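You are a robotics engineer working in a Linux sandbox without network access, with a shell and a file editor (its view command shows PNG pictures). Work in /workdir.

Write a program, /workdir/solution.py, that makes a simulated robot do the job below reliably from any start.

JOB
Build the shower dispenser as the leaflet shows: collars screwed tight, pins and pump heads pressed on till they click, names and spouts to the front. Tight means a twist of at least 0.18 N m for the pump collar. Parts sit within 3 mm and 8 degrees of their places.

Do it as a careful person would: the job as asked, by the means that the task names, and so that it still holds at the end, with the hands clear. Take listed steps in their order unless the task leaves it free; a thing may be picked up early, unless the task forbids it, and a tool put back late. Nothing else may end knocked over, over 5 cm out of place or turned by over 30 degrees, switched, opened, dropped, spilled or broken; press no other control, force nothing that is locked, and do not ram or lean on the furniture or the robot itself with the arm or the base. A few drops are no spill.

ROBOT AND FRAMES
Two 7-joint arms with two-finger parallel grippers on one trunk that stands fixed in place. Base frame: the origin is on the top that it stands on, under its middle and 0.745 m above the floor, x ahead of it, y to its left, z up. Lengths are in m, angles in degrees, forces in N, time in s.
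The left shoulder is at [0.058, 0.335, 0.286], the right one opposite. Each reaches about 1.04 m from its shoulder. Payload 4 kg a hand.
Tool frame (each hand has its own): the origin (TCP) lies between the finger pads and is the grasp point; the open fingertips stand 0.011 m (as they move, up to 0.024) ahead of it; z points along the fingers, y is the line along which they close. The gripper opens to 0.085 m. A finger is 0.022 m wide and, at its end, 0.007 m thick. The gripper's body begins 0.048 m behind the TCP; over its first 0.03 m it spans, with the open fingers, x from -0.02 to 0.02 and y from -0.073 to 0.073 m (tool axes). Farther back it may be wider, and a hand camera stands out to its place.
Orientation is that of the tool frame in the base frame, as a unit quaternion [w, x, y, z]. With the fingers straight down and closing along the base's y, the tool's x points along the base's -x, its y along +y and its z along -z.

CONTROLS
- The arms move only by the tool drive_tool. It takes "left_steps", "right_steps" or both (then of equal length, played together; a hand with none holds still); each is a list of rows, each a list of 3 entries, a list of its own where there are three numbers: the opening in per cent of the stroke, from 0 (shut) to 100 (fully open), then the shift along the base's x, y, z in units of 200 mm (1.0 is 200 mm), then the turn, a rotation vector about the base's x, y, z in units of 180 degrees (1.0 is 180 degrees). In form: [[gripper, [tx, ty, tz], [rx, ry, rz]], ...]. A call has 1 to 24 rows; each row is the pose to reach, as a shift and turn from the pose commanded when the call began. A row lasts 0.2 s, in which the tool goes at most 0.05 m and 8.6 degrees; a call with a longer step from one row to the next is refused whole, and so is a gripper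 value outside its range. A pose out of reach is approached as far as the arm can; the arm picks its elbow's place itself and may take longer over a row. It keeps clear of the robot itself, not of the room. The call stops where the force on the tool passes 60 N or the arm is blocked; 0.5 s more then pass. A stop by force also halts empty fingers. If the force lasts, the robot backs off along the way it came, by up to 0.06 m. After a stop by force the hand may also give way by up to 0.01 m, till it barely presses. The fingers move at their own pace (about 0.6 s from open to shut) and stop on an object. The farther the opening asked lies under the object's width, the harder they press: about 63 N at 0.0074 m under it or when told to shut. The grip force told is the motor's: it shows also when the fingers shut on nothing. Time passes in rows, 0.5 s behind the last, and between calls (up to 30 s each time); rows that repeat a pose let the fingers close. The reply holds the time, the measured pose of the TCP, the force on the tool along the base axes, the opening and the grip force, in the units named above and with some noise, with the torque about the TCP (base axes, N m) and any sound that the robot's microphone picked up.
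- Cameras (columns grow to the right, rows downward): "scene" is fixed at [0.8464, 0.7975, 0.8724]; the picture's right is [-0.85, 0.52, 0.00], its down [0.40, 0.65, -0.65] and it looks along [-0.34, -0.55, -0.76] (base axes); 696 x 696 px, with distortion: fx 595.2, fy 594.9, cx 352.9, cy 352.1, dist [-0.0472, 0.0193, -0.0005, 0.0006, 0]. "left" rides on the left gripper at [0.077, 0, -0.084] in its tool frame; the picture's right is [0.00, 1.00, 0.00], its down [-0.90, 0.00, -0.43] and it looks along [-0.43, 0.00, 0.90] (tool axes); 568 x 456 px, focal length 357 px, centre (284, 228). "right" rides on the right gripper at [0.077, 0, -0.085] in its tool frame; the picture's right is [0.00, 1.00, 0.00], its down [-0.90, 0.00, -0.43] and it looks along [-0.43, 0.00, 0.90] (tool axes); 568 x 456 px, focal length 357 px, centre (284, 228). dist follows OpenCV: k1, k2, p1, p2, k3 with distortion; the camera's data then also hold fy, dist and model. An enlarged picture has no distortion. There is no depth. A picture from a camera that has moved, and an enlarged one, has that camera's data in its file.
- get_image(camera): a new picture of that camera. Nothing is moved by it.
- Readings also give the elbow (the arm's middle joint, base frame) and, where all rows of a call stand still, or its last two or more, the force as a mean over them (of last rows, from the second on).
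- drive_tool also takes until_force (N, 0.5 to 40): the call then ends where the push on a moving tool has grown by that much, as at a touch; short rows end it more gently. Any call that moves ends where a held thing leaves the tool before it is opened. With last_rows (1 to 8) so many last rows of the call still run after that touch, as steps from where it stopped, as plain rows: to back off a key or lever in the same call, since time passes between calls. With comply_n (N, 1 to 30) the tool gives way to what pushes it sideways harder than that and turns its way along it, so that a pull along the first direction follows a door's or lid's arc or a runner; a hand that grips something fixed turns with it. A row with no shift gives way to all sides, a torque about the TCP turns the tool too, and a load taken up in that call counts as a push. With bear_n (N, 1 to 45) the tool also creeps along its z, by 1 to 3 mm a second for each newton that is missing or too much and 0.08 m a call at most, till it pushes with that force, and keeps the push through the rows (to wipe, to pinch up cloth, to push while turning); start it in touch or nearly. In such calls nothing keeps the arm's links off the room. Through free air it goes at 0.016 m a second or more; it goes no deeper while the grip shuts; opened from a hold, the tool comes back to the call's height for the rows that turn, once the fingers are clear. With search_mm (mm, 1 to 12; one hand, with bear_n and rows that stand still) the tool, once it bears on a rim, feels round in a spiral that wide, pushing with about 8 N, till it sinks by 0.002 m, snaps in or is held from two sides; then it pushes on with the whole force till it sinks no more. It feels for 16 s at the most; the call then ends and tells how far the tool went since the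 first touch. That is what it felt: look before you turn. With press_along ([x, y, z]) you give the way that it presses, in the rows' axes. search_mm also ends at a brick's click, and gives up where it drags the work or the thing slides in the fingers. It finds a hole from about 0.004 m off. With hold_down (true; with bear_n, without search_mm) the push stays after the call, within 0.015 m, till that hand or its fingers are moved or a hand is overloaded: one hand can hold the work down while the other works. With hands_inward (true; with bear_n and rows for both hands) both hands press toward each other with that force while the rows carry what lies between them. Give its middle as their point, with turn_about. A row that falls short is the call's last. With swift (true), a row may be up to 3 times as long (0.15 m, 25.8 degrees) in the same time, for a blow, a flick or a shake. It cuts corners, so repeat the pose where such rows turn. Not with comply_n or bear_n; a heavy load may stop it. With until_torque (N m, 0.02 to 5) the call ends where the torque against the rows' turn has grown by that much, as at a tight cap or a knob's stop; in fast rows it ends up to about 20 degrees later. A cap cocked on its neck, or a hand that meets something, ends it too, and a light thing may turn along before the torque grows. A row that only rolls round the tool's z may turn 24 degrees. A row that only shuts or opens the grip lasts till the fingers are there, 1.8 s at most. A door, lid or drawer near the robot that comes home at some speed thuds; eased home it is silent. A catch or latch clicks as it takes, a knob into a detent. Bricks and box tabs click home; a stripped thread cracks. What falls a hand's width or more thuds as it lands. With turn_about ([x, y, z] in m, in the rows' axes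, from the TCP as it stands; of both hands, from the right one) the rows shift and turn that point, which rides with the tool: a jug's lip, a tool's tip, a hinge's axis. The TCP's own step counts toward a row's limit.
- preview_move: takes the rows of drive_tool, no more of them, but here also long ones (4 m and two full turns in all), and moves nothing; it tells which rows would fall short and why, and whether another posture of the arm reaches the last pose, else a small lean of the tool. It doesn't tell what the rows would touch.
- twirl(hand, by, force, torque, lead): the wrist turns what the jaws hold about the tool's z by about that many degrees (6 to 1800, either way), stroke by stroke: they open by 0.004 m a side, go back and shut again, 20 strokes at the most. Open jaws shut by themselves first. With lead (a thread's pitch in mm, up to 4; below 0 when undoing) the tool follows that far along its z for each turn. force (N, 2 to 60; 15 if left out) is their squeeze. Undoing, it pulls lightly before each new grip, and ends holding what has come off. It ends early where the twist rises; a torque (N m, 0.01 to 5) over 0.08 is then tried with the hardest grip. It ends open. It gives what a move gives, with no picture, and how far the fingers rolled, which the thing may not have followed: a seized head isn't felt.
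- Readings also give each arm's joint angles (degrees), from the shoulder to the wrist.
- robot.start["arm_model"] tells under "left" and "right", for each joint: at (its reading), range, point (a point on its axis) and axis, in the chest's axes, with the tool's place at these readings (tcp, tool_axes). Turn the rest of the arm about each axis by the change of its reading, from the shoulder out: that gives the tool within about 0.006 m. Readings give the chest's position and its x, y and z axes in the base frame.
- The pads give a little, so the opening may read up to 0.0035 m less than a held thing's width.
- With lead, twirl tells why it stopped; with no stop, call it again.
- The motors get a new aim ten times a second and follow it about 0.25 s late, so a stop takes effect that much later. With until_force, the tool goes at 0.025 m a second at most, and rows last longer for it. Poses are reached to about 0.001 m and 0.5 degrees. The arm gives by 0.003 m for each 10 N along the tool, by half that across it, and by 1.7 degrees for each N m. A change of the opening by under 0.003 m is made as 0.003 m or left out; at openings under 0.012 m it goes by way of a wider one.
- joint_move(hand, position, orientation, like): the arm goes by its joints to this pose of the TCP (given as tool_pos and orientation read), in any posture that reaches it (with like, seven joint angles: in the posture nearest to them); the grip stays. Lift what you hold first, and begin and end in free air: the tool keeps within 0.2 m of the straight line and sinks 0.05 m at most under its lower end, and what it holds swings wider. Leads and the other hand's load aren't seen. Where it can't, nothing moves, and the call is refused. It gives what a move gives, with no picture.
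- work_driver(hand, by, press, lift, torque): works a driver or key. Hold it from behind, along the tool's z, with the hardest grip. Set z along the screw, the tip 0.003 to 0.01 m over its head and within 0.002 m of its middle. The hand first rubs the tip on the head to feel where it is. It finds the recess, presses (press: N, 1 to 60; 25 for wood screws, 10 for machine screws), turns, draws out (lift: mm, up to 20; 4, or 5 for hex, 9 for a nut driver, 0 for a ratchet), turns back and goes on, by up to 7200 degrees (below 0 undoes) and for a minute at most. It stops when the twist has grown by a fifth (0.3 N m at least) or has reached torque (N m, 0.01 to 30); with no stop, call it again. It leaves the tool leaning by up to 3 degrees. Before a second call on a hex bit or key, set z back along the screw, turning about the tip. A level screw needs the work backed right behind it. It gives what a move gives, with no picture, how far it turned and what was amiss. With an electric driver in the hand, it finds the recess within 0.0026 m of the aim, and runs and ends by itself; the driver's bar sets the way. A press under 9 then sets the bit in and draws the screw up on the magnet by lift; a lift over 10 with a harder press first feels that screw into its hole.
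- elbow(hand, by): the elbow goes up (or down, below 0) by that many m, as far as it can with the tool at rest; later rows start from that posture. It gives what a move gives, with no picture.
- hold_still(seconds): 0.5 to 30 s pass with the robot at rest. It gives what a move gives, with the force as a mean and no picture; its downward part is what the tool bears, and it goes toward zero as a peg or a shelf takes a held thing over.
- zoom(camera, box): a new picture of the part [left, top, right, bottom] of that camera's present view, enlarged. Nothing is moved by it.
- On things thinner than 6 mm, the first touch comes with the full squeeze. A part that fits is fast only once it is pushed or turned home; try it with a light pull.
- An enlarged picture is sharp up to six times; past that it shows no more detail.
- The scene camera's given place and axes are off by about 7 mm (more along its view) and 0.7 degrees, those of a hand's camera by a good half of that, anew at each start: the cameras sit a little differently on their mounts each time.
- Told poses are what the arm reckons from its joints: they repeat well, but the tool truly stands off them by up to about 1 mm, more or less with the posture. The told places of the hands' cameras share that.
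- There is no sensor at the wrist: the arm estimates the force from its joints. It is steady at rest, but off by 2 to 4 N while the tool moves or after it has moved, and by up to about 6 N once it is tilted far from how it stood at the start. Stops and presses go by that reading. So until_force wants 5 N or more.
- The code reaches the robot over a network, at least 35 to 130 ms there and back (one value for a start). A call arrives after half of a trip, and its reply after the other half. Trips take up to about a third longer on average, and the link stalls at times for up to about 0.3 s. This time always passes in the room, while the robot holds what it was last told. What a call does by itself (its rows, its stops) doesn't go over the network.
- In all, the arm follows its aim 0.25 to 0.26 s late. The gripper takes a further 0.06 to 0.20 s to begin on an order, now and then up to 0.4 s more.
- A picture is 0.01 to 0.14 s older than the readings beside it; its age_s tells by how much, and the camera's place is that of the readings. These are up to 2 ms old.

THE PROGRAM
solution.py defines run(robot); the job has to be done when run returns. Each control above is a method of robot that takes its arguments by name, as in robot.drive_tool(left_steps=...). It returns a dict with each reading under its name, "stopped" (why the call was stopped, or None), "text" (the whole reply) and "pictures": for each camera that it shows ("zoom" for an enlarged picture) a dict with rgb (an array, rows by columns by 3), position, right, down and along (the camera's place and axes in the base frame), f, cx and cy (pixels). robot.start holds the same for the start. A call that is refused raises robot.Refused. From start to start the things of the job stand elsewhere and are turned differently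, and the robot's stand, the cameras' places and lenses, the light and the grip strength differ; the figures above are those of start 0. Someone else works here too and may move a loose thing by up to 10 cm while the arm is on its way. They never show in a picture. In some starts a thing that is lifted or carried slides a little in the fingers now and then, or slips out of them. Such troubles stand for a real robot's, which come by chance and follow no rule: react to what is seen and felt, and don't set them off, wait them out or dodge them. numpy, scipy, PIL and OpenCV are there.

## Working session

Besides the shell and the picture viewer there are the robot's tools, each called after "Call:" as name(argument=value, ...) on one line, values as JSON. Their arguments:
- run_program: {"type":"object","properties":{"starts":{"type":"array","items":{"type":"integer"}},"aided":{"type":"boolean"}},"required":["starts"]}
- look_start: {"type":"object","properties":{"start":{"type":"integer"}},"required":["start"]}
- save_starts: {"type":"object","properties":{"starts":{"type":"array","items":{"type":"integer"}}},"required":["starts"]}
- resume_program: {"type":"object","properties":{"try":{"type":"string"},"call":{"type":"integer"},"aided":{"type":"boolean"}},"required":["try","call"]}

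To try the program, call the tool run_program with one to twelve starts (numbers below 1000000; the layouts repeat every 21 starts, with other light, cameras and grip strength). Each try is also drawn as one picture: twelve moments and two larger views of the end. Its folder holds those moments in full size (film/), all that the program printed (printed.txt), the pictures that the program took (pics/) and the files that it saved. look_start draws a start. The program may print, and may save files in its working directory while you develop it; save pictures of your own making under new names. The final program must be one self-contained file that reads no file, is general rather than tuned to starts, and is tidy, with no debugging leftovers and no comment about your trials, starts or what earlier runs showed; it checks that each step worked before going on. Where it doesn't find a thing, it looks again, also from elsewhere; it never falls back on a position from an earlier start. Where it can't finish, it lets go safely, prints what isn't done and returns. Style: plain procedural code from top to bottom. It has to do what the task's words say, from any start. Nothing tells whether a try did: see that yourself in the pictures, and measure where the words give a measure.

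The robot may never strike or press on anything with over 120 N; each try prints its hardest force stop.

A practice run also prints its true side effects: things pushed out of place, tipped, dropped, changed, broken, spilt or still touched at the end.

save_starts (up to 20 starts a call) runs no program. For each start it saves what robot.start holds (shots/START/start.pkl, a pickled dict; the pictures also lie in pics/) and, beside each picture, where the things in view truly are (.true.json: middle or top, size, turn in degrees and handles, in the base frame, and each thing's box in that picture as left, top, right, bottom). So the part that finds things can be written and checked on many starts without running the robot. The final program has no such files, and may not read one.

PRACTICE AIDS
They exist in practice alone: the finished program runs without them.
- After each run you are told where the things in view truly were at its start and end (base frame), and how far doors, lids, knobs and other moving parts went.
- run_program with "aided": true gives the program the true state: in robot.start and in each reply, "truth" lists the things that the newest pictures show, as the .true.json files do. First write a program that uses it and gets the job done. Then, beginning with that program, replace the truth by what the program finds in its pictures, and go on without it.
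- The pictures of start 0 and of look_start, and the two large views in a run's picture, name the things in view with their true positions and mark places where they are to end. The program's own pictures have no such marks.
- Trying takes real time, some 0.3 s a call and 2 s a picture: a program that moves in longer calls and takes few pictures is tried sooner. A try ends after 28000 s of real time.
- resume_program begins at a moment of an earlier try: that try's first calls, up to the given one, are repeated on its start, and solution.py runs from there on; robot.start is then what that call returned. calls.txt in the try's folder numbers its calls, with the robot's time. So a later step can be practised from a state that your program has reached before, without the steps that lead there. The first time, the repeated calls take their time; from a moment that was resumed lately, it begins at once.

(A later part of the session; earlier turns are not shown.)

```bash
cd /workdir/dev; cat p0_head.py p1_geom.py p2_parts.py
```

```text
"""Builds the shower dispenser as its leaflet shows. Lengths are in mm and angles in degrees."""
import itertools

import cv2
import numpy as np
from scipy.spatial.transform import Rotation

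# ---------------------------------------------------------------- frames

def unit(v):
    v = np.asarray(v, float)
    return v / np.maximum(np.linalg.norm(v, axis=-1, keepdims=True), 1e-12)


def frame(p=(0, 0, 0), rot=None):
    T = np.eye(4)
    T[:3, 3] = p
    if rot is not None:
        T[:3, :3] = rot
    return T


def shift(x, y, z):
    return frame((x, y, z))


def turn(axis, degrees):
    axis = np.eye(3)['xyz'.index(axis)] if isinstance(axis, str) else unit(axis)
    return frame(rot=cv2.Rodrigues(axis * np.radians(degrees))[0])


def inverse(T):
    return frame(-T[:3, :3].T @ T[:3, 3], T[:3, :3].T)


def apply(T, points):
    return np.asarray(points, float) @ T[:3, :3].T + T[:3, 3]


def rotvec(rot):
    return Rotation.from_matrix(rot[:3, :3]).as_rotvec()


def angle(a, b):
    return float(np.degrees(np.arccos(np.clip(unit(a) @ unit(b), -1, 1))))


def heading(v):
    return float(np.degrees(np.arctan2(v[1], v[0])))


def wrap(degrees):
    return (degrees + 180) % 360 - 180


def nudge(T, twist):
    """Shift T and turn it about its own origin; both are given in the outer frame."""
    return frame(T[:3, 3] + twist[:3], cv2.Rodrigues(np.asarray(twist[3:6], float))[0] @ T[:3, :3])


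def between(A, B, share):
    return nudge(A, share * np.r_[B[:3, 3] - A[:3, 3], rotvec(B[:3, :3] @ A[:3, :3].T)])


def raised(T, height):
    return shift(0, 0, height) @ T


def gap(A, B):
    """Distance in mm and angle in degrees between two frames."""
    return float(np.linalg.norm(A[:3, 3] - B[:3, 3])), float(np.degrees(np.linalg.norm(rotvec(A[:3, :3] @ B[:3, :3].T))))


# ---------------------------------------------------------------- solids

def box(x0, x1, y0, y1, z0, z1, fillet=0.0, cut=False, edges=True):
    lo, hi = np.minimum([x0, y0, z0], [x1, y1, z1]), np.maximum([x0, y0, z0], [x1, y1, z1])
    return dict(round=False, lo=lo.astype(float), hi=hi.astype(float), fillet=fillet, cut=cut, edges=edges)


def rod(r, z0, z1, x=0.0, y=0.0, fillet=0.0, cut=False, edges=True):
    return dict(box(x - r, x + r, y - r, y + r, z0, z1, fillet, cut, edges), round=True)


def bounds(solids):
    whole = [s for s in solids if not s['cut']]
    return dict(whole[0], round=False, fillet=0.0, lo=np.min([s['lo'] for s in whole], 0), hi=np.max([s['hi'] for s in whole], 0))


def corners(solid, margin=0.0):
    return np.array(list(itertools.product(*zip(solid['lo'] - margin, solid['hi'] + margin))))


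def depth_in(solid, points):
    """How deep the points lie in a solid (below zero: outside)."""
    half = (solid['hi'] - solid['lo']) / 2
    d = np.abs(points - (solid['hi'] + solid['lo']) / 2)
    if solid['round']:
        q = np.stack([np.hypot(d[..., 0], d[..., 1]) - half[0], d[..., 2] - half[2]], -1)
    else:
        q = d - half
    return -np.linalg.norm(np.maximum(q, 0), axis=-1) - np.minimum(q.max(-1), 0)


def filled(solids, points):
    inside = np.zeros(len(points), bool)
    for s in solids:
        hit = depth_in(s, points) > 0
        inside = inside & ~hit if s['cut'] else inside | hit
    return inside


def ray_span(solid, origin, rays, margin):
    """Where the rays origin + t * ray enter and leave a solid that is shrunk by margin."""
    lo, hi = solid['lo'] + margin, solid['hi'] - margin
    safe = np.where(np.abs(rays) < 1e-9, 1e-9, rays)
    a, b = (lo - origin) / safe, (hi - origin) / safe
    near, far = np.minimum(a, b), np.maximum(a, b)
    if not solid['round']:
        return near.max(1), far.min(1)
    o, d = origin[:2] - (lo[:2] + hi[:2]) / 2, safe[:, :2]
    dd, od = (d * d).sum(1), d @ o
    root = od ** 2 - dd * (o @ o - ((hi[0] - lo[0]) / 2) ** 2)
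    reach = np.sqrt(np.maximum(root, 0))
    enter, leave = np.maximum((-od - reach) / dd, near[:, 2]), np.minimum((-od + reach) / dd, far[:, 2])
    return enter, np.where(root > 0, leave, enter - 1)


def hidden(solids, eye, points, margin=0.25):
    """Which points the solids hide from the eye; all in the solids' frame."""
    rays = points - eye
    cuts = [ray_span(s, eye, rays, -abs(margin)) for s in solids if s['cut']]
    out = np.zeros(len(points), bool)
    for s in solids:
        if not s['cut']:
            enter, leave = ray_span(s, eye, rays, margin + (0.42 * s['fillet'] if margin > 0 else 0))
            leave = np.minimum(leave, 1)
            for a, b in cuts + cuts[::-1]:
                enter = np.where((a <= enter) & (b > enter), b, enter)
            out |= (enter < leave) & (leave > 0)
    return out


def shape(solids, step=2.0, keep=None):
    """Solids with samples of their edges: place, tangent, the normals of both faces, and radius."""
    rows, eye = [], np.eye(3)

    def add(points, tangent, n1, n2, radius, side=0):
        columns = [np.broadcast_to(v, points.shape) for v in (points, tangent, n1, n2)]
        rows.append(np.column_stack(columns + [np.full(len(points), radius), np.full(len(points), side)]))

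    def spread(a, b):
        n = max(int((b - a) / step + 0.37), 1)
        return a + (b - a) * (np.arange(n) + 0.5) / n

    for s in solids:
        if not s['edges']:
            continue
        middle, half, f = (s['lo'] + s['hi']) / 2, (s['hi'] - s['lo']) / 2, s['fillet']
        sign = -1 if s['cut'] else 1
        if s['round']:
            phi = np.linspace(0, 2 * np.pi, max(int(6.3 * half[0] / step + 0.37), 16), endpoint=False)
            out = np.column_stack([np.cos(phi), np.sin(phi), 0 * phi])
            for end in (-1, 1):
                add(middle + out * (half[0] - f) + eye[2] * end * (half[2] - f), np.cross(eye[2], out), out * sign, eye[2] * end, f)
                if not s['cut']:
                    add(middle + np.outer(spread(f - half[2], half[2] - f), eye[2]), eye[2], eye[0], eye[1], half[0], end)
            continue
        for k in range(3):
            i, j = (k + 1) % 3, (k + 2) % 3
            for a in (-1, 1):
                for b in (-1, 1):
                    corner = middle + eye[i] * a * (half[i] - f) + eye[j] * b * (half[j] - f)
                    flip = [sign if axis != 2 else 1 for axis in (i, j)]
                    add(corner + np.outer(spread(f - half[k], half[k] - f), eye[k]), eye[k], eye[i] * a * flip[0], eye[j] * b * flip[1], f)
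    rows = np.vstack(rows)
    P, n1, n2, radius, side = rows[:, :3], rows[:, 6:9], rows[:, 9:12], rows[:, 12:13], rows[:, 13]
    corner = P + radius * (n1 + n2)
    quarters = [filled(solids, corner + 0.2 * (a * n1 + b * n2)) for a, b in ((-1, -1), (-1, 1), (1, -1), (1, 1))]
    real = (side != 0) | (quarters[0] & ~quarters[1] & ~quarters[2] & ~quarters[3])
    if keep is not None:
        real &= keep(P)
    rows = rows[real]
    lo, hi = bounds(solids)['lo'], bounds(solids)['hi']
    return dict(solids=solids, P=rows[:, :3], T=rows[:, 3:6], n1=rows[:, 6:9], n2=rows[:, 9:12], radius=rows[:, 12], side=rows[:, 13],
                own=np.ones(len(rows), bool), lo=lo, hi=hi, core=(lo + hi) / 2)


def skin(solids, step):
    """Points all over the faces of the solids."""
    points = []
    for s in solids:
        if not s['cut']:
            half = (s['hi'] - s['lo']) / 2
            u = np.stack(np.meshgrid(*[np.linspace(-1, 1, int(2 * h / step) + 2) for h in half]), -1).reshape(-1, 3)
            u = u[np.abs(u).max(1) == 1]
            if s['round']:
                u[:, :2] = unit(u[:, :2]) * np.abs(u[:, :2]).max(1, keepdims=True)
            points.append(s['lo'] + half * (1 + u))
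    return np.vstack(points)
# ---------------------------------------------------------------- the kit
# The work frame lies on the mat under the middle pocket: x points to the dispenser's front, y along its bar.

MAT_TOP = 12.0
POCKETS = {'green': -62.0, 'orange': 0.0, 'blue': 62.0}
SIDES = (-1, 1)
DOWN = turn('y', 180)

MAT = shape([box(-75, 215, -385, 385, -MAT_TOP, 0)], 12)
BASE = shape(
    [box(-28.8, 85.7, -111.8, 111.8, 0, 5.6), box(34.9, 86, -95, 95, 5.6, 11), box(37.6, 83.5, -91.2, 91.2, 5.6, 11, cut=True),
     box(23, 27, -111.8, 111.8, 5.6, 33.8), box(-28.8, -23, -111.8, 111.8, 5.6, 51.7)]
    + [s for k in SIDES for s in (box(-23, 23, k * 85, k * 111.8, 5.6, 69.5), rod(9.8, 69.5, 88.8, 0, k * 100), box(-23, 23, k * 23, k * 39, 5.6, 33.6),
                                  rod(4.4, 87.6, 88.8, 0, k * 100, cut=True), rod(3.4, 86, 87.6, 0, k * 100, cut=True))]
    + [s for k in SIDES for y in POCKETS.values() for s in (box(27, 35.8, y + k * 22.8, y + k * 25.9, 5.6, 25.8),
                                                            box(33.2, 35.8, y + k * 19.8, y + k * 22.8, 5.6, 25.8))])
STOPS = [box(x, x + 26, k * 96, k * 121, 0, 8) for x in (-38, 69) for k in SIDES]
LEAFLET = shape([box(-5, 0, -210, 210, 0, 297)]
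                + [box(-1, 0, y + 1, y + 100, z + 1, z + 86, cut=True) for y in (-202, -101, 0, 101) for z in (8, 95, 182)], 8)
LEANING = turn('y', -30)
TRUNK = [rod(55, 0, 100), box(-130, 45, -35, 35, 50, 105), rod(28, 100, 1200, -20)]


def rest(pose, holder=()):
    """A way for a part to lie: its pose over the surface, and the wooden holder under it in the part's frame."""
    return dict(pose=pose, holder=list(holder))


def kind(solids, core, turns, rests, grips, step, keep=None, **facts):
    """core is a point in the part's bulk; turns tells how many turns about z leave it the same, 0 for a round part.

    A grip is a point between the pads, the heading of the closing line, the width, and how far the fingertips reach past the point.
    Among the facts: entry is how far over its place the part begins to be guided, drop how far over it it may be let go,
    and lean how far the tool may lean as it puts the part in; a part that clicks or is screwed stops at rests_at till then.
    """
    body = shape(solids, step, keep)
    for way in rests:
        way['body'] = both = shape(solids + [s for s in way['holder'] if s['edges']], step, keep)
        both.update(core=np.array(core, float), own=np.max([depth_in(s, both['P']) for s in solids], 0) > -0.05)
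    return dict({'squeeze': 8, 'rests_at': 0, 'clicks': False, **facts}, body=body, core=np.array(core, float), turns=turns, rests=rests, grips=grips)


def lying(height, tilt=90, axis='y'):
    return rest(shift(0, 0, height) @ turn(axis, tilt))


UPRIGHT = np.eye(4)
ALL_ROUND = range(0, 180, 30)
LABEL_ROWS = [19, 21, 23]
PIN_TUBE = [rod(6.5, -23, 0)]
KINDS = dict(
    trough=kind([box(-22, 22, -90, 90, 0, 3)]
                + [s for k in SIDES for s in (box(k * 19, k * 22, -90, 90, 3, 16), box(-19, 19, k * 87, k * 90, 3, 16))],
                (0, 0, 8), 2, [rest(UPRIGHT), lying(16, 180), lying(22)],
                [((k * 20.5, y, 12), 90, 3, 4) for y in (12, -12, 35, -35, 60, -60) for k in SIDES], 3, entry=6, drop=3, lean=16),
    grid=kind([box(-18, 18, -86, 86, 18, 20.8)] + [box(k * 15, k * 18, -86, 86, 0, 18) for k in SIDES]
              + [box(-15.2, 15.2, y - 3.3, y + 3.3, 18, 20.8, cut=True) for y in (-80, -70, -60, -30, 30, 60, 70, 80)],
              (0, 0, 15), 2, [rest(UPRIGHT), lying(21, 180), lying(18)],
              [((0, y, 16), 90, 36, 4) for y in (0, 20, -20, 42, -42, 62, -62)], 3, entry=13, drop=9, lean=16),
    plate=kind([box(-2.5, 2.5, -22, 22, 0, 30, 0.8)], (0, 0, 18), 1,
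               [rest(UPRIGHT, [box(i * 2.9, i * 8, k * 11, k * 19, 0, 9, 0.6) for i in SIDES for k in SIDES]), lying(2.5), rest(UPRIGHT)],
               [((0, 0, 25), 90, 5, 4), ((0, 0, 24), 0, 44, 4)], 1.2, entry=22, drop=8, lean=76),
    bottle=kind([box(-22, 22, -22, 22, 0, 82, 2.5), rod(11, 82, 103.2), rod(7.5, 102, 103.2, cut=True)], (0, 0, 45), 4, [rest(UPRIGHT), lying(22)],
                [((0, 0, z), yaw, 44, 12) for z in (68, 52) for yaw in (0, 90)], 2, lambda P: (np.hypot(P[:, 0], P[:, 1]) > 14) | (P[:, 2] > 88),
                entry=64, drop=3, lean=46, squeeze=5),
    bar=kind([box(-17.9, 17.9, -111.9, 111.9, 0, 5.9)] + [rod(13.4, 4.9, 5.9, 0, y, cut=True) for y in POCKETS.values()]
             + [rod(4.5, 4.9, 5.9, 0, k * 100, cut=True) for k in SIDES], (0, 0, 3), 2,
             [rest(shift(0, 0, 10), [box(i * 10, i * 23, k * 70, k * 95, -10, 3, edges=False) for i in SIDES for k in SIDES]), rest(UPRIGHT)],
             [((0, y, 3), 90, 36, 3.5) for y in (0, 31, -31)], 2.5, entry=22, drop=4, lean=16),
    pin=kind([rod(7.5, 0, 11), rod(6, 11, 12.5), rod(3, -20, 0, fillet=1)], (0, 0, 6), 0,
             [rest(shift(0, 0, 23), PIN_TUBE), lying(7.5), lying(12.5, 180)],
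             [((0, 0, 6), yaw, 15, 4.5) for yaw in ALL_ROUND], 1, entry=21, drop=10, lean=61, rests_at=7, clicks=True),
    pump=kind([rod(10.5, 0, 1.3), rod(6, 1.3, 20, fillet=0.8), rod(3.5, 20, 31, fillet=1), rod(7, -29, 0), rod(2.5, -96, -29)], (0, 0, 10), 0,
              [rest(shift(0, 0, 98), [rod(11.1, -98, 0)]), lying(10.5, 85.2)],
              [((0, 0, 12), yaw, 12, 8) for yaw in ALL_ROUND], 1.5, entry=96, drop=12, lean=61),
    collar=kind([rod(14.5, 0, 19), rod(13.3, 19, 20), rod(6.4, 17, 20, cut=True)], (0, 0, 12), 0, [rest(UPRIGHT), lying(20, 180), lying(14.5)],
                [((0, 0, 11), yaw, 29, 7) for yaw in ALL_ROUND], 1.2, entry=46, drop=10, lean=61, rests_at=7),
    head=kind([rod(12, 0, 10), rod(13, 10, 18.3, fillet=2.5), box(0, 50, -3.4, 3.4, 12.3, 16.8, 1)], (0, 0, 11), 1,
              [rest(UPRIGHT), lying(18.3, 180), lying(13, 90, 'x'), lying(13, -90, 'x')],
              [((0, 0, 11), yaw, 26, 7) for yaw in (0, 30, -30)], 1.2, entry=11, drop=8, lean=61, rests_at=7, clicks=True),
    tube=kind([rod(6.5, 0, 23), rod(3.6, 21, 23, cut=True)], (0, 0, 12), 0, [rest(UPRIGHT)], [], 1))


def new_part(name, kind_name, colour, place=None, onto=None):
    return dict(KINDS[kind_name], name=name, kind=kind_name, colour=colour, place=place, onto=onto,
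                pose=None, rest=None, holder=None, grip=None, fast=False, done=False, failed=set())


def kit():
    """The parts in the leaflet's order, each with its place in the work frame and the part that it goes onto."""
    trough = new_part('drip trough', 'trough', 'white', shift(60.4, 0, 6))
    parts = [trough, new_part('drip grid', 'grid', 'black', shift(60.4, 0, 9), trough)]
    parts += [new_part(c + ' name plate', 'plate', c, shift(30.05, y, 12)) for c, y in POCKETS.items()]
    row = [new_part(c + ' bottle', 'bottle', c, shift(0, y, 6)) for c, y in POCKETS.items()]
    parts += row + [new_part('locking bar', 'bar', 'black', shift(0, 0, 89))]
    parts += [new_part(name + ' pin', 'pin', 'red', shift(0, y, 95)) for name, y in (('first', -100), ('second', 100))]
    for name, colour, z in (('pump', 'white', 111.3), ('collar', 'chrome', 95), ('head', 'black', 132)):
        layer = [new_part('%s of the %s bottle' % (name, c), name, colour, shift(0, POCKETS[c], z), onto) for c, onto in zip(POCKETS, row)]
        parts, row = parts + layer, layer if name == 'pump' else row
    return parts


# ---------------------------------------------------------------- the gripper

MOUNT = frame((76.75, 0, -85), Rotation.from_euler('zyx', [90, -25.5, 0], degrees=True).as_matrix())
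STROKE = 85.0


def fingertip(opening):
    """How far the fingertips stand ahead of the tool point."""
    return float(np.sqrt(57.15 ** 2 - (opening / 2 - 6) ** 2) - 33.1)


def fingers(opening):
    g, tip = opening / 2, fingertip(opening)
    return [s for k in SIDES for s in (
        box(-11, 11, k * g, k * (g + 6.7), tip - 37.5, tip), box(-7.5, 7.5, k * (g + 6.7), k * (g + 12.7), tip - 38, tip - 7),
        box(-19.5, 19.5, k * g, k * (g + 14), tip - 58, tip - 38), box(-14, 14, k * (g + 14), k * (g + 31), tip - 60, tip - 40),
        box(-19.5, 19.5, 0, k * max(g + 31, 62), -100, max(tip - 58, -48)))]


HAND = [rod(39, -170, -98), box(-55, -30, -14, 14, -122, -83), box(35, 99, -14, 14, -122, -83), box(35, 79, -47, 47, -168, -139)]


def pads(opening):
    """The finger pads without their rounded corners and their hidden backs."""
    g, tip = opening / 2 + 0.05, fingertip(opening)
    return shape([box(-11, 11, k * g, k * (g + 6.6), tip - 37.5, tip) for k in SIDES], 1.0,
                 lambda P: ~((P[:, 2] > tip - 4) & (np.abs(P[:, 0]) > 7)) & ~((np.abs(P[:, 1]) > g + 2) & (P[:, 0] < 10) & (P[:, 2] < tip - 1)))
```

```bash
cd /workdir/dev; cat p3_fit.py p3b_search.py p4_arm.py
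```

```text
# ---------------------------------------------------------------- fitting shapes to pictures

EYES = {}


def as_view(picture, name):
    u, _, vt = np.linalg.svd(np.column_stack([picture['right'], picture['down'], picture['along']]))
    rgb = np.asarray(picture['rgb'])
    return dict(name=name, told=frame(np.array(picture['position']) * 1000, u @ vt), f=picture['f'],
                centre=np.array([picture['cx'], picture['cy']]) - 0.5, rgb=rgb,
                soft=cv2.GaussianBlur(np.sqrt(rgb.astype(np.float32) + 12) * 20, (0, 0), 0.8), blockers=[], like={}, mat=np.zeros((0, 2)))


def camera(view):
    return view['told'] @ EYES.get(view['name'], np.eye(4))


def project(view, points):
    c = apply(inverse(camera(view)), points)
    return c[..., :2] / np.maximum(c[..., 2:], 1e-3) * view['f'] + view['centre']


def on_level(view, pixels, z):
    """Where the rays through these pixels meet the level z."""
    C = camera(view)
    flat = (np.asarray(pixels, float) - view['centre']) / view['f']
    rays = np.concatenate([flat, np.ones_like(flat[..., :1])], -1) @ C[:3, :3].T
    return C[:3, 3] + rays * (z - C[2, 3]) / np.minimum(rays[..., 2:], -1e-3)


def in_picture(view, pixels, border=2):
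    h, w = view['rgb'].shape[:2]
    return (pixels[..., 0] > border) & (pixels[..., 0] < w - 1 - border) & (pixels[..., 1] > border) & (pixels[..., 1] < h - 1 - border)


def sample(image, pixels):
    flat = pixels.reshape(-1, 2).astype(np.float32)
    flat = np.vstack([flat, np.zeros((-len(flat) % 1000, 2), np.float32)]).reshape(-1, 1000, 2)
    values = cv2.remap(image, flat, None, cv2.INTER_LINEAR, borderMode=cv2.BORDER_REPLICATE)
    return values.reshape((-1,) + image.shape[2:])[:pixels[..., 0].size].reshape(pixels.shape[:-1] + image.shape[2:])


def covered(view, points, others=(), margin=0.25):
    """Which points the fingers or the other shapes hide in this view."""
    eye, out = camera(view)[:3, 3], np.zeros(len(points), bool)
    for solids, T in list(view['blockers']) + list(others):
        back = inverse(T)
        origin, local = apply(back, eye), apply(back, points)
        near = hidden([bounds(solids)], origin, local, min(margin, 0))
        if near.any():
            out[near] |= hidden(solids, origin, local[near], margin)
    return out


def seen_edges(body, eye, every=1):
    """The edge samples that a shape turns to the eye: points, tangents, outward ways and outline flags, in its own frame."""
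    P, tangent, n1, n2, radius, side = (body[k][::every] for k in ('P', 'T', 'n1', 'n2', 'radius', 'side'))
    toward = unit(eye - P)
    across = unit(np.cross(tangent, toward))
    face1, face2 = (n1 * toward).sum(1) > 0, (n2 * toward).sum(1) > 0
    outline = (face1 != face2) | (side != 0)
    across *= np.where(side != 0, side, np.sign((across * (n1 + n2)).sum(1)) + 0.0)[:, None]
    ok = (outline | (face1 & face2 & (radius < 0.9))) & (np.abs((tangent * toward).sum(1)) < 0.97)
    points = P + radius[:, None] * np.where(outline[:, None], across, unit(n1 + n2))
    ok[ok] = ~hidden(body['solids'], eye, points[ok])
    return points[ok], tangent[ok], across[ok], (outline & body['own'][::every])[ok], np.flatnonzero(ok)


def edge_points(view, body, T, others=()):
    """The visible edge samples of a shape at pose T: points, pixels, outward picture normals and outline flags."""
    local, tangent, across, outline, index = seen_edges(body, apply(inverse(T), camera(view)[:3, 3]))
    X = apply(T, local)
    pixels = project(view, X)
    ok = in_picture(view, pixels, 3)
    ok[ok] = ~covered(view, X[ok], others)
    X, pixels = X[ok], pixels[ok]
    along = project(view, X + 0.1 * tangent[ok] @ T[:3, :3].T) - pixels
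    normal = unit(np.column_stack([-along[:, 1], along[:, 0]]))
    outward = ((project(view, X + 0.1 * across[ok] @ T[:3, :3].T) - pixels) * normal).sum(1)
    return X, pixels, normal * np.where(outward < 0, -1, 1)[:, None], outline[ok], index[ok]


def find_edges(view, pixels, normal, reach):
    """Offset along each normal of the likeliest edge within reach pixels, and its strength."""
    steps = np.arange(-int(reach) - 3, int(reach) + 4)
    along = np.column_stack([-normal[:, 1], normal[:, 0]])
    line = pixels[:, None] + steps[:, None] * normal[:, None]
    profile = sum(sample(view['soft'], line + k * along[:, None]) for k in (-1.5, 0, 1.5)) / 3
    slope = np.linalg.norm(profile[:, 2:] - profile[:, :-2], axis=2) / 2
    left, middle, right = slope[:, :-2], slope[:, 1:-1], slope[:, 2:]
    offset = steps[2:-2] + 0.5 * (left - right) / np.minimum(left - 2 * middle + right, -1e-6)
    worth = np.where((middle > left) & (middle >= right), middle ** 0.7 * np.exp(-np.minimum((offset / reach) ** 2, 20)), 0)
    best, rows = worth.argmax(1), np.arange(len(pixels))
    found = worth[rows, best] > 0
    return np.where(found, offset[rows, best], 0), np.where(found, middle[rows, best], 0)


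def edge_rows(view, body, T, reach, others=()):
    """For each visible edge sample: its point, the way that it would move, how far (mm), and a weight."""
    X, pixels, normal, _, index = edge_points(view, body, T, others)
    if len(X) == 0:
        return X, X, np.zeros(0), np.zeros(0), index
    C = camera(view)
    local = apply(inverse(C), X)
    scale = view['f'] / local[:, 2]
    reach = max(reach * np.median(scale), 1.2)
    offset, strength = find_edges(view, pixels, normal, reach)
    way = np.column_stack([normal, -(normal * local[:, :2]).sum(1) / local[:, 2]]) @ C[:3, :3].T
    weight = np.clip((strength - 1.5) / 6, 0, 1) / (1 + (offset / (0.4 * reach)) ** 2) ** 2
    return X, way, offset / scale, weight, index


def fit(pairs, T, spread=(5, 5, 5, 5, 5, 5), reaches=(3, 2, 1.2, 0.7, 0.4, 0.3), others=(), axes=None, prior=None):
    """Move shapes together till their edges lie on the edges in the views that they are paired with.

    spread tells how far it may be from prior along and about the given axes (mm, degrees).
    Gives the pose, the share of its visible edges that were found, and their number.
    """
    prior = T if prior is None else prior
    basis = np.kron(np.eye(2), np.eye(3) if axes is None else axes[:3, :3])
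    sigma = np.maximum(np.r_[spread[:3], np.radians(spread[3:])], 1e-6)
    share, count = 0.0, 0
    for reach in reaches:
        X, way, error, weight, _ = (np.concatenate(c) for c in zip(*[edge_rows(v, body, T, reach, others) for v, body in pairs]))
        count = len(X)
        if count < 8:
            return T, 0.0, count
        J = np.column_stack([way, np.cross(X - T[:3, 3], way)]) @ basis
        off = np.r_[T[:3, 3] - prior[:3, 3], rotvec(T[:3, :3] @ prior[:3, :3].T)] @ basis
        w = weight / (0.35 + 0.5 * reach) ** 2
        step = np.linalg.solve(J.T @ (J * w[:, None]) + np.diag(sigma ** -2), J.T @ (w * error) - off / sigma ** 2)
        T = nudge(T, basis @ step)
        share = float(np.mean(np.minimum(weight * 2.5, 1)))
    return T, share, count


def lattice(*steps):
    return np.array(list(itertools.product(*steps)), float)


def scan(view, body, T, shifts, slack, others=()):
    """How well a shape's edges lie within slack mm of the view's edges, for each of many shifts from T."""
    X, _, normal, _, _ = edge_points(view, body, T, others)
    if len(X) < 10:
        return np.zeros(len(shifts))
    X, normal = X[::len(X) // 200 + 1], normal[::len(X) // 200 + 1]
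    reach = round(max(slack * view['f'] / np.median(np.linalg.norm(X - camera(view)[:3, 3], axis=1)), 1))
    if reach not in view['like']:
        view['like'][reach] = cv2.GaussianBlur(view['soft'], (0, 0), reach / 2)
    image, at = view['like'][reach], project(view, X + shifts[:, None])
    across, along = (np.linalg.norm(sample(image, at + reach * way) - sample(image, at - reach * way), axis=2)
                     for way in (normal, normal[:, ::-1] * [-1, 1]))
    lift = np.maximum(across - along - 2, 0)
    return (lift / (lift + 12)).mean(1)


def align(view, body, T, step, yaws=(0,), others=()):
    """The best of the poses that lie up to six steps aside from T and are turned by one of yaws."""
    core, shifts = apply(T, body['core']), step * lattice(range(-6, 7), range(-6, 7), [0])
    turned = [shift(*core) @ turn('z', yaw) @ shift(*-core) @ T for yaw in yaws]
    scores = np.array([scan(view, body, U, shifts, step, others) for U in turned])
    row, column = np.unravel_index(scores.argmax(), scores.shape)
    return shift(*shifts[column]) @ turned[row]
# ---------------------------------------------------------------- searching pictures

def ramp(value, low, high):
    return np.clip((value - low) / (high - low), 0, 1)


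def likeness(view, colour):
    """For each pixel, how much it looks like the colour, from 0 to 1."""
    if colour not in view['like']:
        R, G, B = np.log(cv2.GaussianBlur(view['rgb'].astype(np.float32), (0, 0), 0.7) + 6).transpose(2, 0, 1)
        light, tint = (R + G + B) / 3, cv2.GaussianBlur(G - (R + B) / 2, (0, 0), 1)
        plain = 1 - ramp(np.maximum(np.abs(R - B - 0.1), 2 * np.abs(tint)), 0.35, 0.55)
        mat_light, mat_tint = np.median(light), 0.09
        if len(view['mat']) > 60:
            lights, tints = sample(light, view['mat']), sample(tint, view['mat'])
            mat_tint = np.clip(np.percentile(tints, 60), 0.03, 0.15)
            mat_light = np.percentile(lights[np.argsort(np.abs(tints - mat_tint))[:len(tints) // 3]], 65)
        grey = plain * ramp(mat_tint - tint, 0.03, 0.065)
        view['like'][colour] = dict(
            green=lambda: ramp(np.minimum(G - R, G - B), 0.14, 0.32),
            blue=lambda: ramp(np.minimum(B - R - 0.1, B - G + 0.05), 0.1, 0.3),
            orange=lambda: ramp(np.minimum(R - G, G - B), 0.13, 0.3),
            wood=lambda: ramp(np.minimum(R - G + 0.05, G - B), 0.14, 0.26),
            red=lambda: ramp(np.minimum(R + B - 2 * G, R - G - 0.1), 0.15, 0.4),
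            black=lambda: np.maximum(plain * ramp(mat_light - light, 0.35, 0.7), grey * ramp(mat_light - light, -0.25, -0.05)),
            white=lambda: grey * ramp(light - mat_light, -0.1, 0.15),
            mat=lambda: plain * ramp(cv2.GaussianBlur(tint, (0, 0), 2) - np.median(tint), 0.02, 0.05),
            chrome=lambda: grey, paper=lambda: plain)[colour]().astype(np.float32)
    return view['like'][colour]


OUTLINED = ('green', 'blue', 'orange', 'wood', 'red', 'black', 'mat')


def evidence(view, colour, pixels):
    """Maps over a grid of pixels: for 16 outward ways of an outline, then for 8 ways of an inner edge."""
    spacing = np.linalg.norm(np.diff(pixels[len(pixels) // 2], axis=0), axis=1)[len(pixels) // 2]
    h, w = view['rgb'].shape[:2]
    lo = np.clip(pixels.reshape(-1, 2).min(0).astype(int) - 8, 0, [w - 2, h - 2])
    hi = np.clip(pixels.reshape(-1, 2).max(0).astype(int) + 8, lo + 2, [w, h])
    crop = np.dstack([view['soft'][lo[1]:hi[1], lo[0]:hi[0]], likeness(view, colour)[lo[1]:hi[1], lo[0]:hi[0]]])
    flat = sample(cv2.GaussianBlur(crop, (0, 0), float(np.clip(0.4 * spacing, 0.1, 8))), pixels - lo)
    gx, gy = (cv2.Sobel(flat, cv2.CV_32F, 1 - k, k, scale=1 / 8) for k in (0, 1))
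    xx, xy, yy = ((a[..., :3] * b[..., :3]).sum(2) for a, b in ((gx, gx), (gx, gy), (gy, gy)))
    maps = np.zeros((24,) + xx.shape, np.float32)
    for k in range(8):
        c, s = float(np.cos(k * np.pi / 8)), float(np.sin(k * np.pi / 8))
        power = np.maximum(c * c * xx + 2 * c * s * xy + s * s * yy, 0)
        edge = ramp(np.sqrt(power) - 1.3 * np.sqrt(np.maximum(xx + yy - power, 0)), 1, 9)
        maps[16 + k] = maps[k] = maps[8 + k] = edge
        if colour in OUTLINED:
            fall = -3.5 * (c * gx[..., 3] + s * gy[..., 3])
            maps[k], maps[8 + k] = (0.5 * edge + 0.5 * np.clip(sign * fall, 0, 1) for sign in (1, -1))
    maps = np.array([0.6 * cv2.blur(cv2.dilate(m, np.ones((3, 3))), (3, 3)) + 0.4 * m for m in maps])
    maps[:, ~in_picture(view, pixels)] = 0.15
    return maps


def search(view, body, colour, pose, yaws, centre, radius, others=(), fineness=55):
    """The best place within radius of centre for a shape that lies as in pose and is turned by one of yaws: (score, pose)."""
    eye, middle = camera(view)[:3, 3], apply(pose, body['core'])
    size = float(np.linalg.norm(body['hi'] - body['lo']))
    step = max(size / fineness, 1.0, radius / 40)
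    n = int((radius * 1.2 + 1.3 * np.linalg.norm(body['P'] - body['core'], axis=1).max()) / step) + 3
    x, y = np.meshgrid(centre[0] + step * np.arange(-n, n + 1), centre[1] + step * np.arange(-n, n + 1))
    places = np.stack([x, y, np.full(x.shape, middle[2])], -1)
    pixels = project(view, places)
    aside, spread = np.maximum(np.abs(x - centre[0]), np.abs(y - centre[1])), max(int(0.08 * size / step), 4)
    like = (sample(likeness(view, colour), pixels) > 0.6) & in_picture(view, pixels) & (aside <= radius + spread * step)
    if like.any():
        like[like] = ~covered(view, places[like] + [0, 0, 3], others, -2)
    free = (cv2.dilate(like.astype(np.uint8), np.ones((2 * spread + 1,) * 2)) > 0) & (aside <= radius)
    if not free.any():
        return 0.0, None
    maps = evidence(view, colour, pixels)
    offsets = ((places[free, :2] - centre[:2]) / step).astype(np.float32)
    best = 0.0, None
    for yaw in yaws:
        T = shift(centre[0], centre[1], 0) @ turn('z', yaw) @ shift(-middle[0], -middle[1], 0) @ pose
        local, tangent, across, outline, _ = seen_edges(body, apply(inverse(T), eye), len(body['P']) // 260 + 1)
        X = apply(T, np.stack([local, local + 0.1 * tangent, local + 0.1 * across]))
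        stretch = (eye[2] - middle[2]) / np.maximum(eye[2] - X[..., 2:], 1)
        at, ahead, beside = eye[:2] + stretch * (X[..., :2] - eye[:2])
        normal = (ahead - at)[:, ::-1] * [-1, 1]
        normal *= np.sign(((beside - at) * normal).sum(1))[:, None]
        way = np.round(np.arctan2(normal[:, 1], normal[:, 0]) * 8 / np.pi).astype(np.int32) % 16
        cells = ((at - centre[:2]) / step + n + 0.5).astype(np.float32)[:, :, None] + stretch[0].astype(np.float32)[:, :, None] * offsets.T
        cells = np.clip(cells, 0, 2 * n).astype(np.int32)
        index = (np.where(outline, way, 16 + way % 8)[:, None] * (2 * n + 1) + cells[:, 1]) * (2 * n + 1) + cells[:, 0]
        weight = np.where(outline, 1.0, 0.6).astype(np.float32)
        score = weight @ maps.take(index) / max(weight.sum(), 1)
        if score.max() > best[0]:
            best = float(score.max()), shift(*offsets[score.argmax()] * step, 0) @ T
    return best


def agreement(view, body, colour, T, others=()):
    """How well a shape at T agrees with a view, from 0 to 1, and what share of its edges the view shows."""
    X, pixels, normal, outline, _ = edge_points(view, body, T, others)
    eye = camera(view)[:3, 3]
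    shown = len(X) / max(len(seen_edges(body, apply(inverse(T), eye))[0]), 1)
    if len(X) < 10:
        return 0.0, shown
    scale = view['f'] / np.median(np.linalg.norm(X - eye, axis=1))
    along = normal[:, ::-1] * [-1, 1]

    def slope(at, way):
        return np.linalg.norm(sum(sample(view['soft'], at + way + k * along) - sample(view['soft'], at - way + k * along) for k in (-1, 1)), axis=1) / 4

    slack = max(0.4 * scale, 0.7)
    spots = [pixels + k * slack * normal for k in (-1, -0.5, 0, 0.5, 1)]
    edge = ramp(np.max([slope(at, normal) - 1.3 * slope(at, along) for at in spots], 0), 1, 5)
    score = np.average(edge, weights=np.where(outline, 1, 0.5))
    if colour in OUTLINED and outline.any():
        inside, outside = (sample(likeness(view, colour), pixels[outline] + k * max(1.2 * scale, 1.8) * normal[outline]).mean() for k in SIDES)
        score *= ramp(inside, 0.05, 0.45) * (1 - 0.4 * ramp(outside - inside, -0.2, 0))
    return float(score), shown
# ---------------------------------------------------------------- the arms

HANDS = ('left', 'right')
SWIVELS = np.arange(-60, 61, 12)
STATE = {}
ARMS = {}


def command(name, **arguments):
    reply = getattr(STATE['robot'], name)(**arguments)
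    STATE['clicks'] += 'snap' in str(reply.get('heard')) or 'click' in str(reply.get('heard'))
    if 'time_s' in reply:
        STATE.update(reply=reply, steady=name == 'hold_still')
    return reply


def tool(hand):
    w, x, y, z = STATE['reply'][hand + '_orientation']
    return frame(np.array(STATE['reply'][hand + '_tool_pos']) * 1000, Rotation.from_quat([x, y, z, w]).as_matrix())


def joints(hand):
    return np.array(STATE['reply'][hand + '_joint angles'], float)


def width(hand):
    return STATE['reply'][hand + '_gripper_width'] * 1000


def forward(hand, q):
    """Tool frames, joint points and joint axes for rows of joint angles."""
    arm, q = ARMS[hand], np.atleast_2d(q)
    R, p = np.tile(np.eye(3), (len(q), 1, 1)), np.zeros((len(q), 3))
    points, axes = [], []
    for point, axis, change in zip(arm['point'], arm['axis'], np.radians(q - arm['at']).T):
        points.append(R @ point + p)
        axes.append(R @ axis)
        K = np.cross(np.eye(3), axis)
        R = R @ (np.eye(3) + np.sin(change)[:, None, None] * K + (1 - np.cos(change))[:, None, None] * (K @ K))
        p = points[-1] - R @ point
    T = np.tile(np.eye(4), (len(q), 1, 1))
    T[:, :3, :3], T[:, :3, 3] = R, p
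    return T @ arm['tool'], np.stack(points, 1), np.stack(axes, 1)


def read_arms(start):
    """Take over the arms' models, and the lengths and senses that they have when stretched upright."""
    chest = frame(np.array(start['chest position']) * 1000, np.array(start['chest axes']).T)
    for hand in HANDS:
        model = start['arm_model'][hand]
        rot = Rotation.from_matrix(np.array(model['tool_axes']).T).as_matrix()
        arm = ARMS[hand] = dict(at=np.array(model['at']), range=np.array(model['range']), axis=unit(np.array(model['axis']) @ chest[:3, :3].T),
                                point=apply(chest, np.array(model['point']) * 1000), tool=chest @ frame(np.array(model['tcp']) * 1000, rot))
        T, points, axes = (a[0] for a in forward(hand, np.zeros(7)))
        arm.update(shoulder=np.r_[points[0, :2], points[1, 2]], lengths=np.diff([points[1, 2], points[3, 2], points[5, 2], T[2, 3]]),
                   sense=np.sign(axes[np.arange(7), [2, 1, 2, 1, 2, 1, 2]]), upright=T[:3, :3], aim=tool(hand), opening=STROKE)


def settle(hand, q, T, rounds=3):
    """The joint angles nearest to the rows of q that put the tool at T."""
    for _ in range(rounds):
        now, points, axes = forward(hand, q)
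        spin = Rotation.from_matrix(T[:3, :3] @ now[:, :3, :3].transpose(0, 2, 1)).as_rotvec()
        error = np.concatenate([T[:3, 3] - now[:, :3, 3], spin * 300], 1)
        J = np.concatenate([np.cross(axes, now[:, None, :3, 3] - points), axes * 300], 2)
        q = q + np.degrees(J @ np.linalg.solve(J.transpose(0, 2, 1) @ J + 25 * np.eye(6), error[..., None]))[..., 0]
    return q


def room(hand, q):
    """How far the nearest joint is from its limit."""
    limits = ARMS[hand]['range']
    return np.minimum(q - limits[:, 0], limits[:, 1] - q).min(-1)


def zyz(R):
    first = np.arctan2(R[:, 1, 2], R[:, 0, 2])
    middle = np.arccos(np.clip(R[:, 2, 2], -1, 1))
    both = np.arctan2(R[:, 1, 0] - R[:, 0, 1], R[:, 0, 0] + R[:, 1, 1])
    angles = np.degrees(np.column_stack([first, middle, both - first]))
    return angles, angles * [1, -1, 1] + [180, 0, 180]


def postures(hand, T):
    """Elbow-up joint angles that reach T, with a cost for each, the cheapest first."""
    arm = ARMS[hand]
    upper, lower, last = arm['lengths']
    reach = T[:3, 3] - last * T[:3, 2] - arm['shoulder']
    far, along = np.linalg.norm(reach), unit(reach)
    if not upper - lower + 50 < far < upper + lower - 8:
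        return np.zeros((0, 7)), np.zeros(0)
    side = unit(np.cross([0, 0, 1], along))
    swivel = np.radians(SWIVELS)[:, None]
    out = np.cos(swivel) * np.cross(along, side) + np.sin(swivel) * side
    lift = np.arccos((upper ** 2 + far ** 2 - lower ** 2) / (2 * upper * far))
    bend = 180 - np.degrees(np.arccos((upper ** 2 + lower ** 2 - far ** 2) / (2 * upper * lower)))
    z, y = np.cos(lift) * along + np.sin(lift) * out, np.cross(out, along)
    R = np.stack([np.cross(y, z), y, z], 2)
    wrists = zyz((R @ turn('y', bend)[:3, :3]).transpose(0, 2, 1) @ T[:3, :3] @ arm['upright'].T)
    q = np.vstack([np.column_stack([s, np.full(len(s), bend), w]) for s in zyz(R) for w in wrists])
    q, swivel = wrap(q * arm['sense']), np.tile(SWIVELS, 4)
    ok = (room(hand, q) > 0) & (np.abs(q[:, 2]) < 110)
    if not ok.any():
        return np.zeros((0, 7)), np.zeros(0)
    q, swivel = settle(hand, q[ok], T), swivel[ok]
    spare = room(hand, q)
    cost = (swivel / 40) ** 2 + (np.maximum(35 - spare, 0) / 18) ** 2 + (np.maximum(25 - np.abs(q[:, 5]), 0) / 12) ** 2 + (q[:, 4] / 150) ** 2
    order = [i for i in np.argsort(cost) if spare[i] > 4]
    return q[order], cost[order]
```

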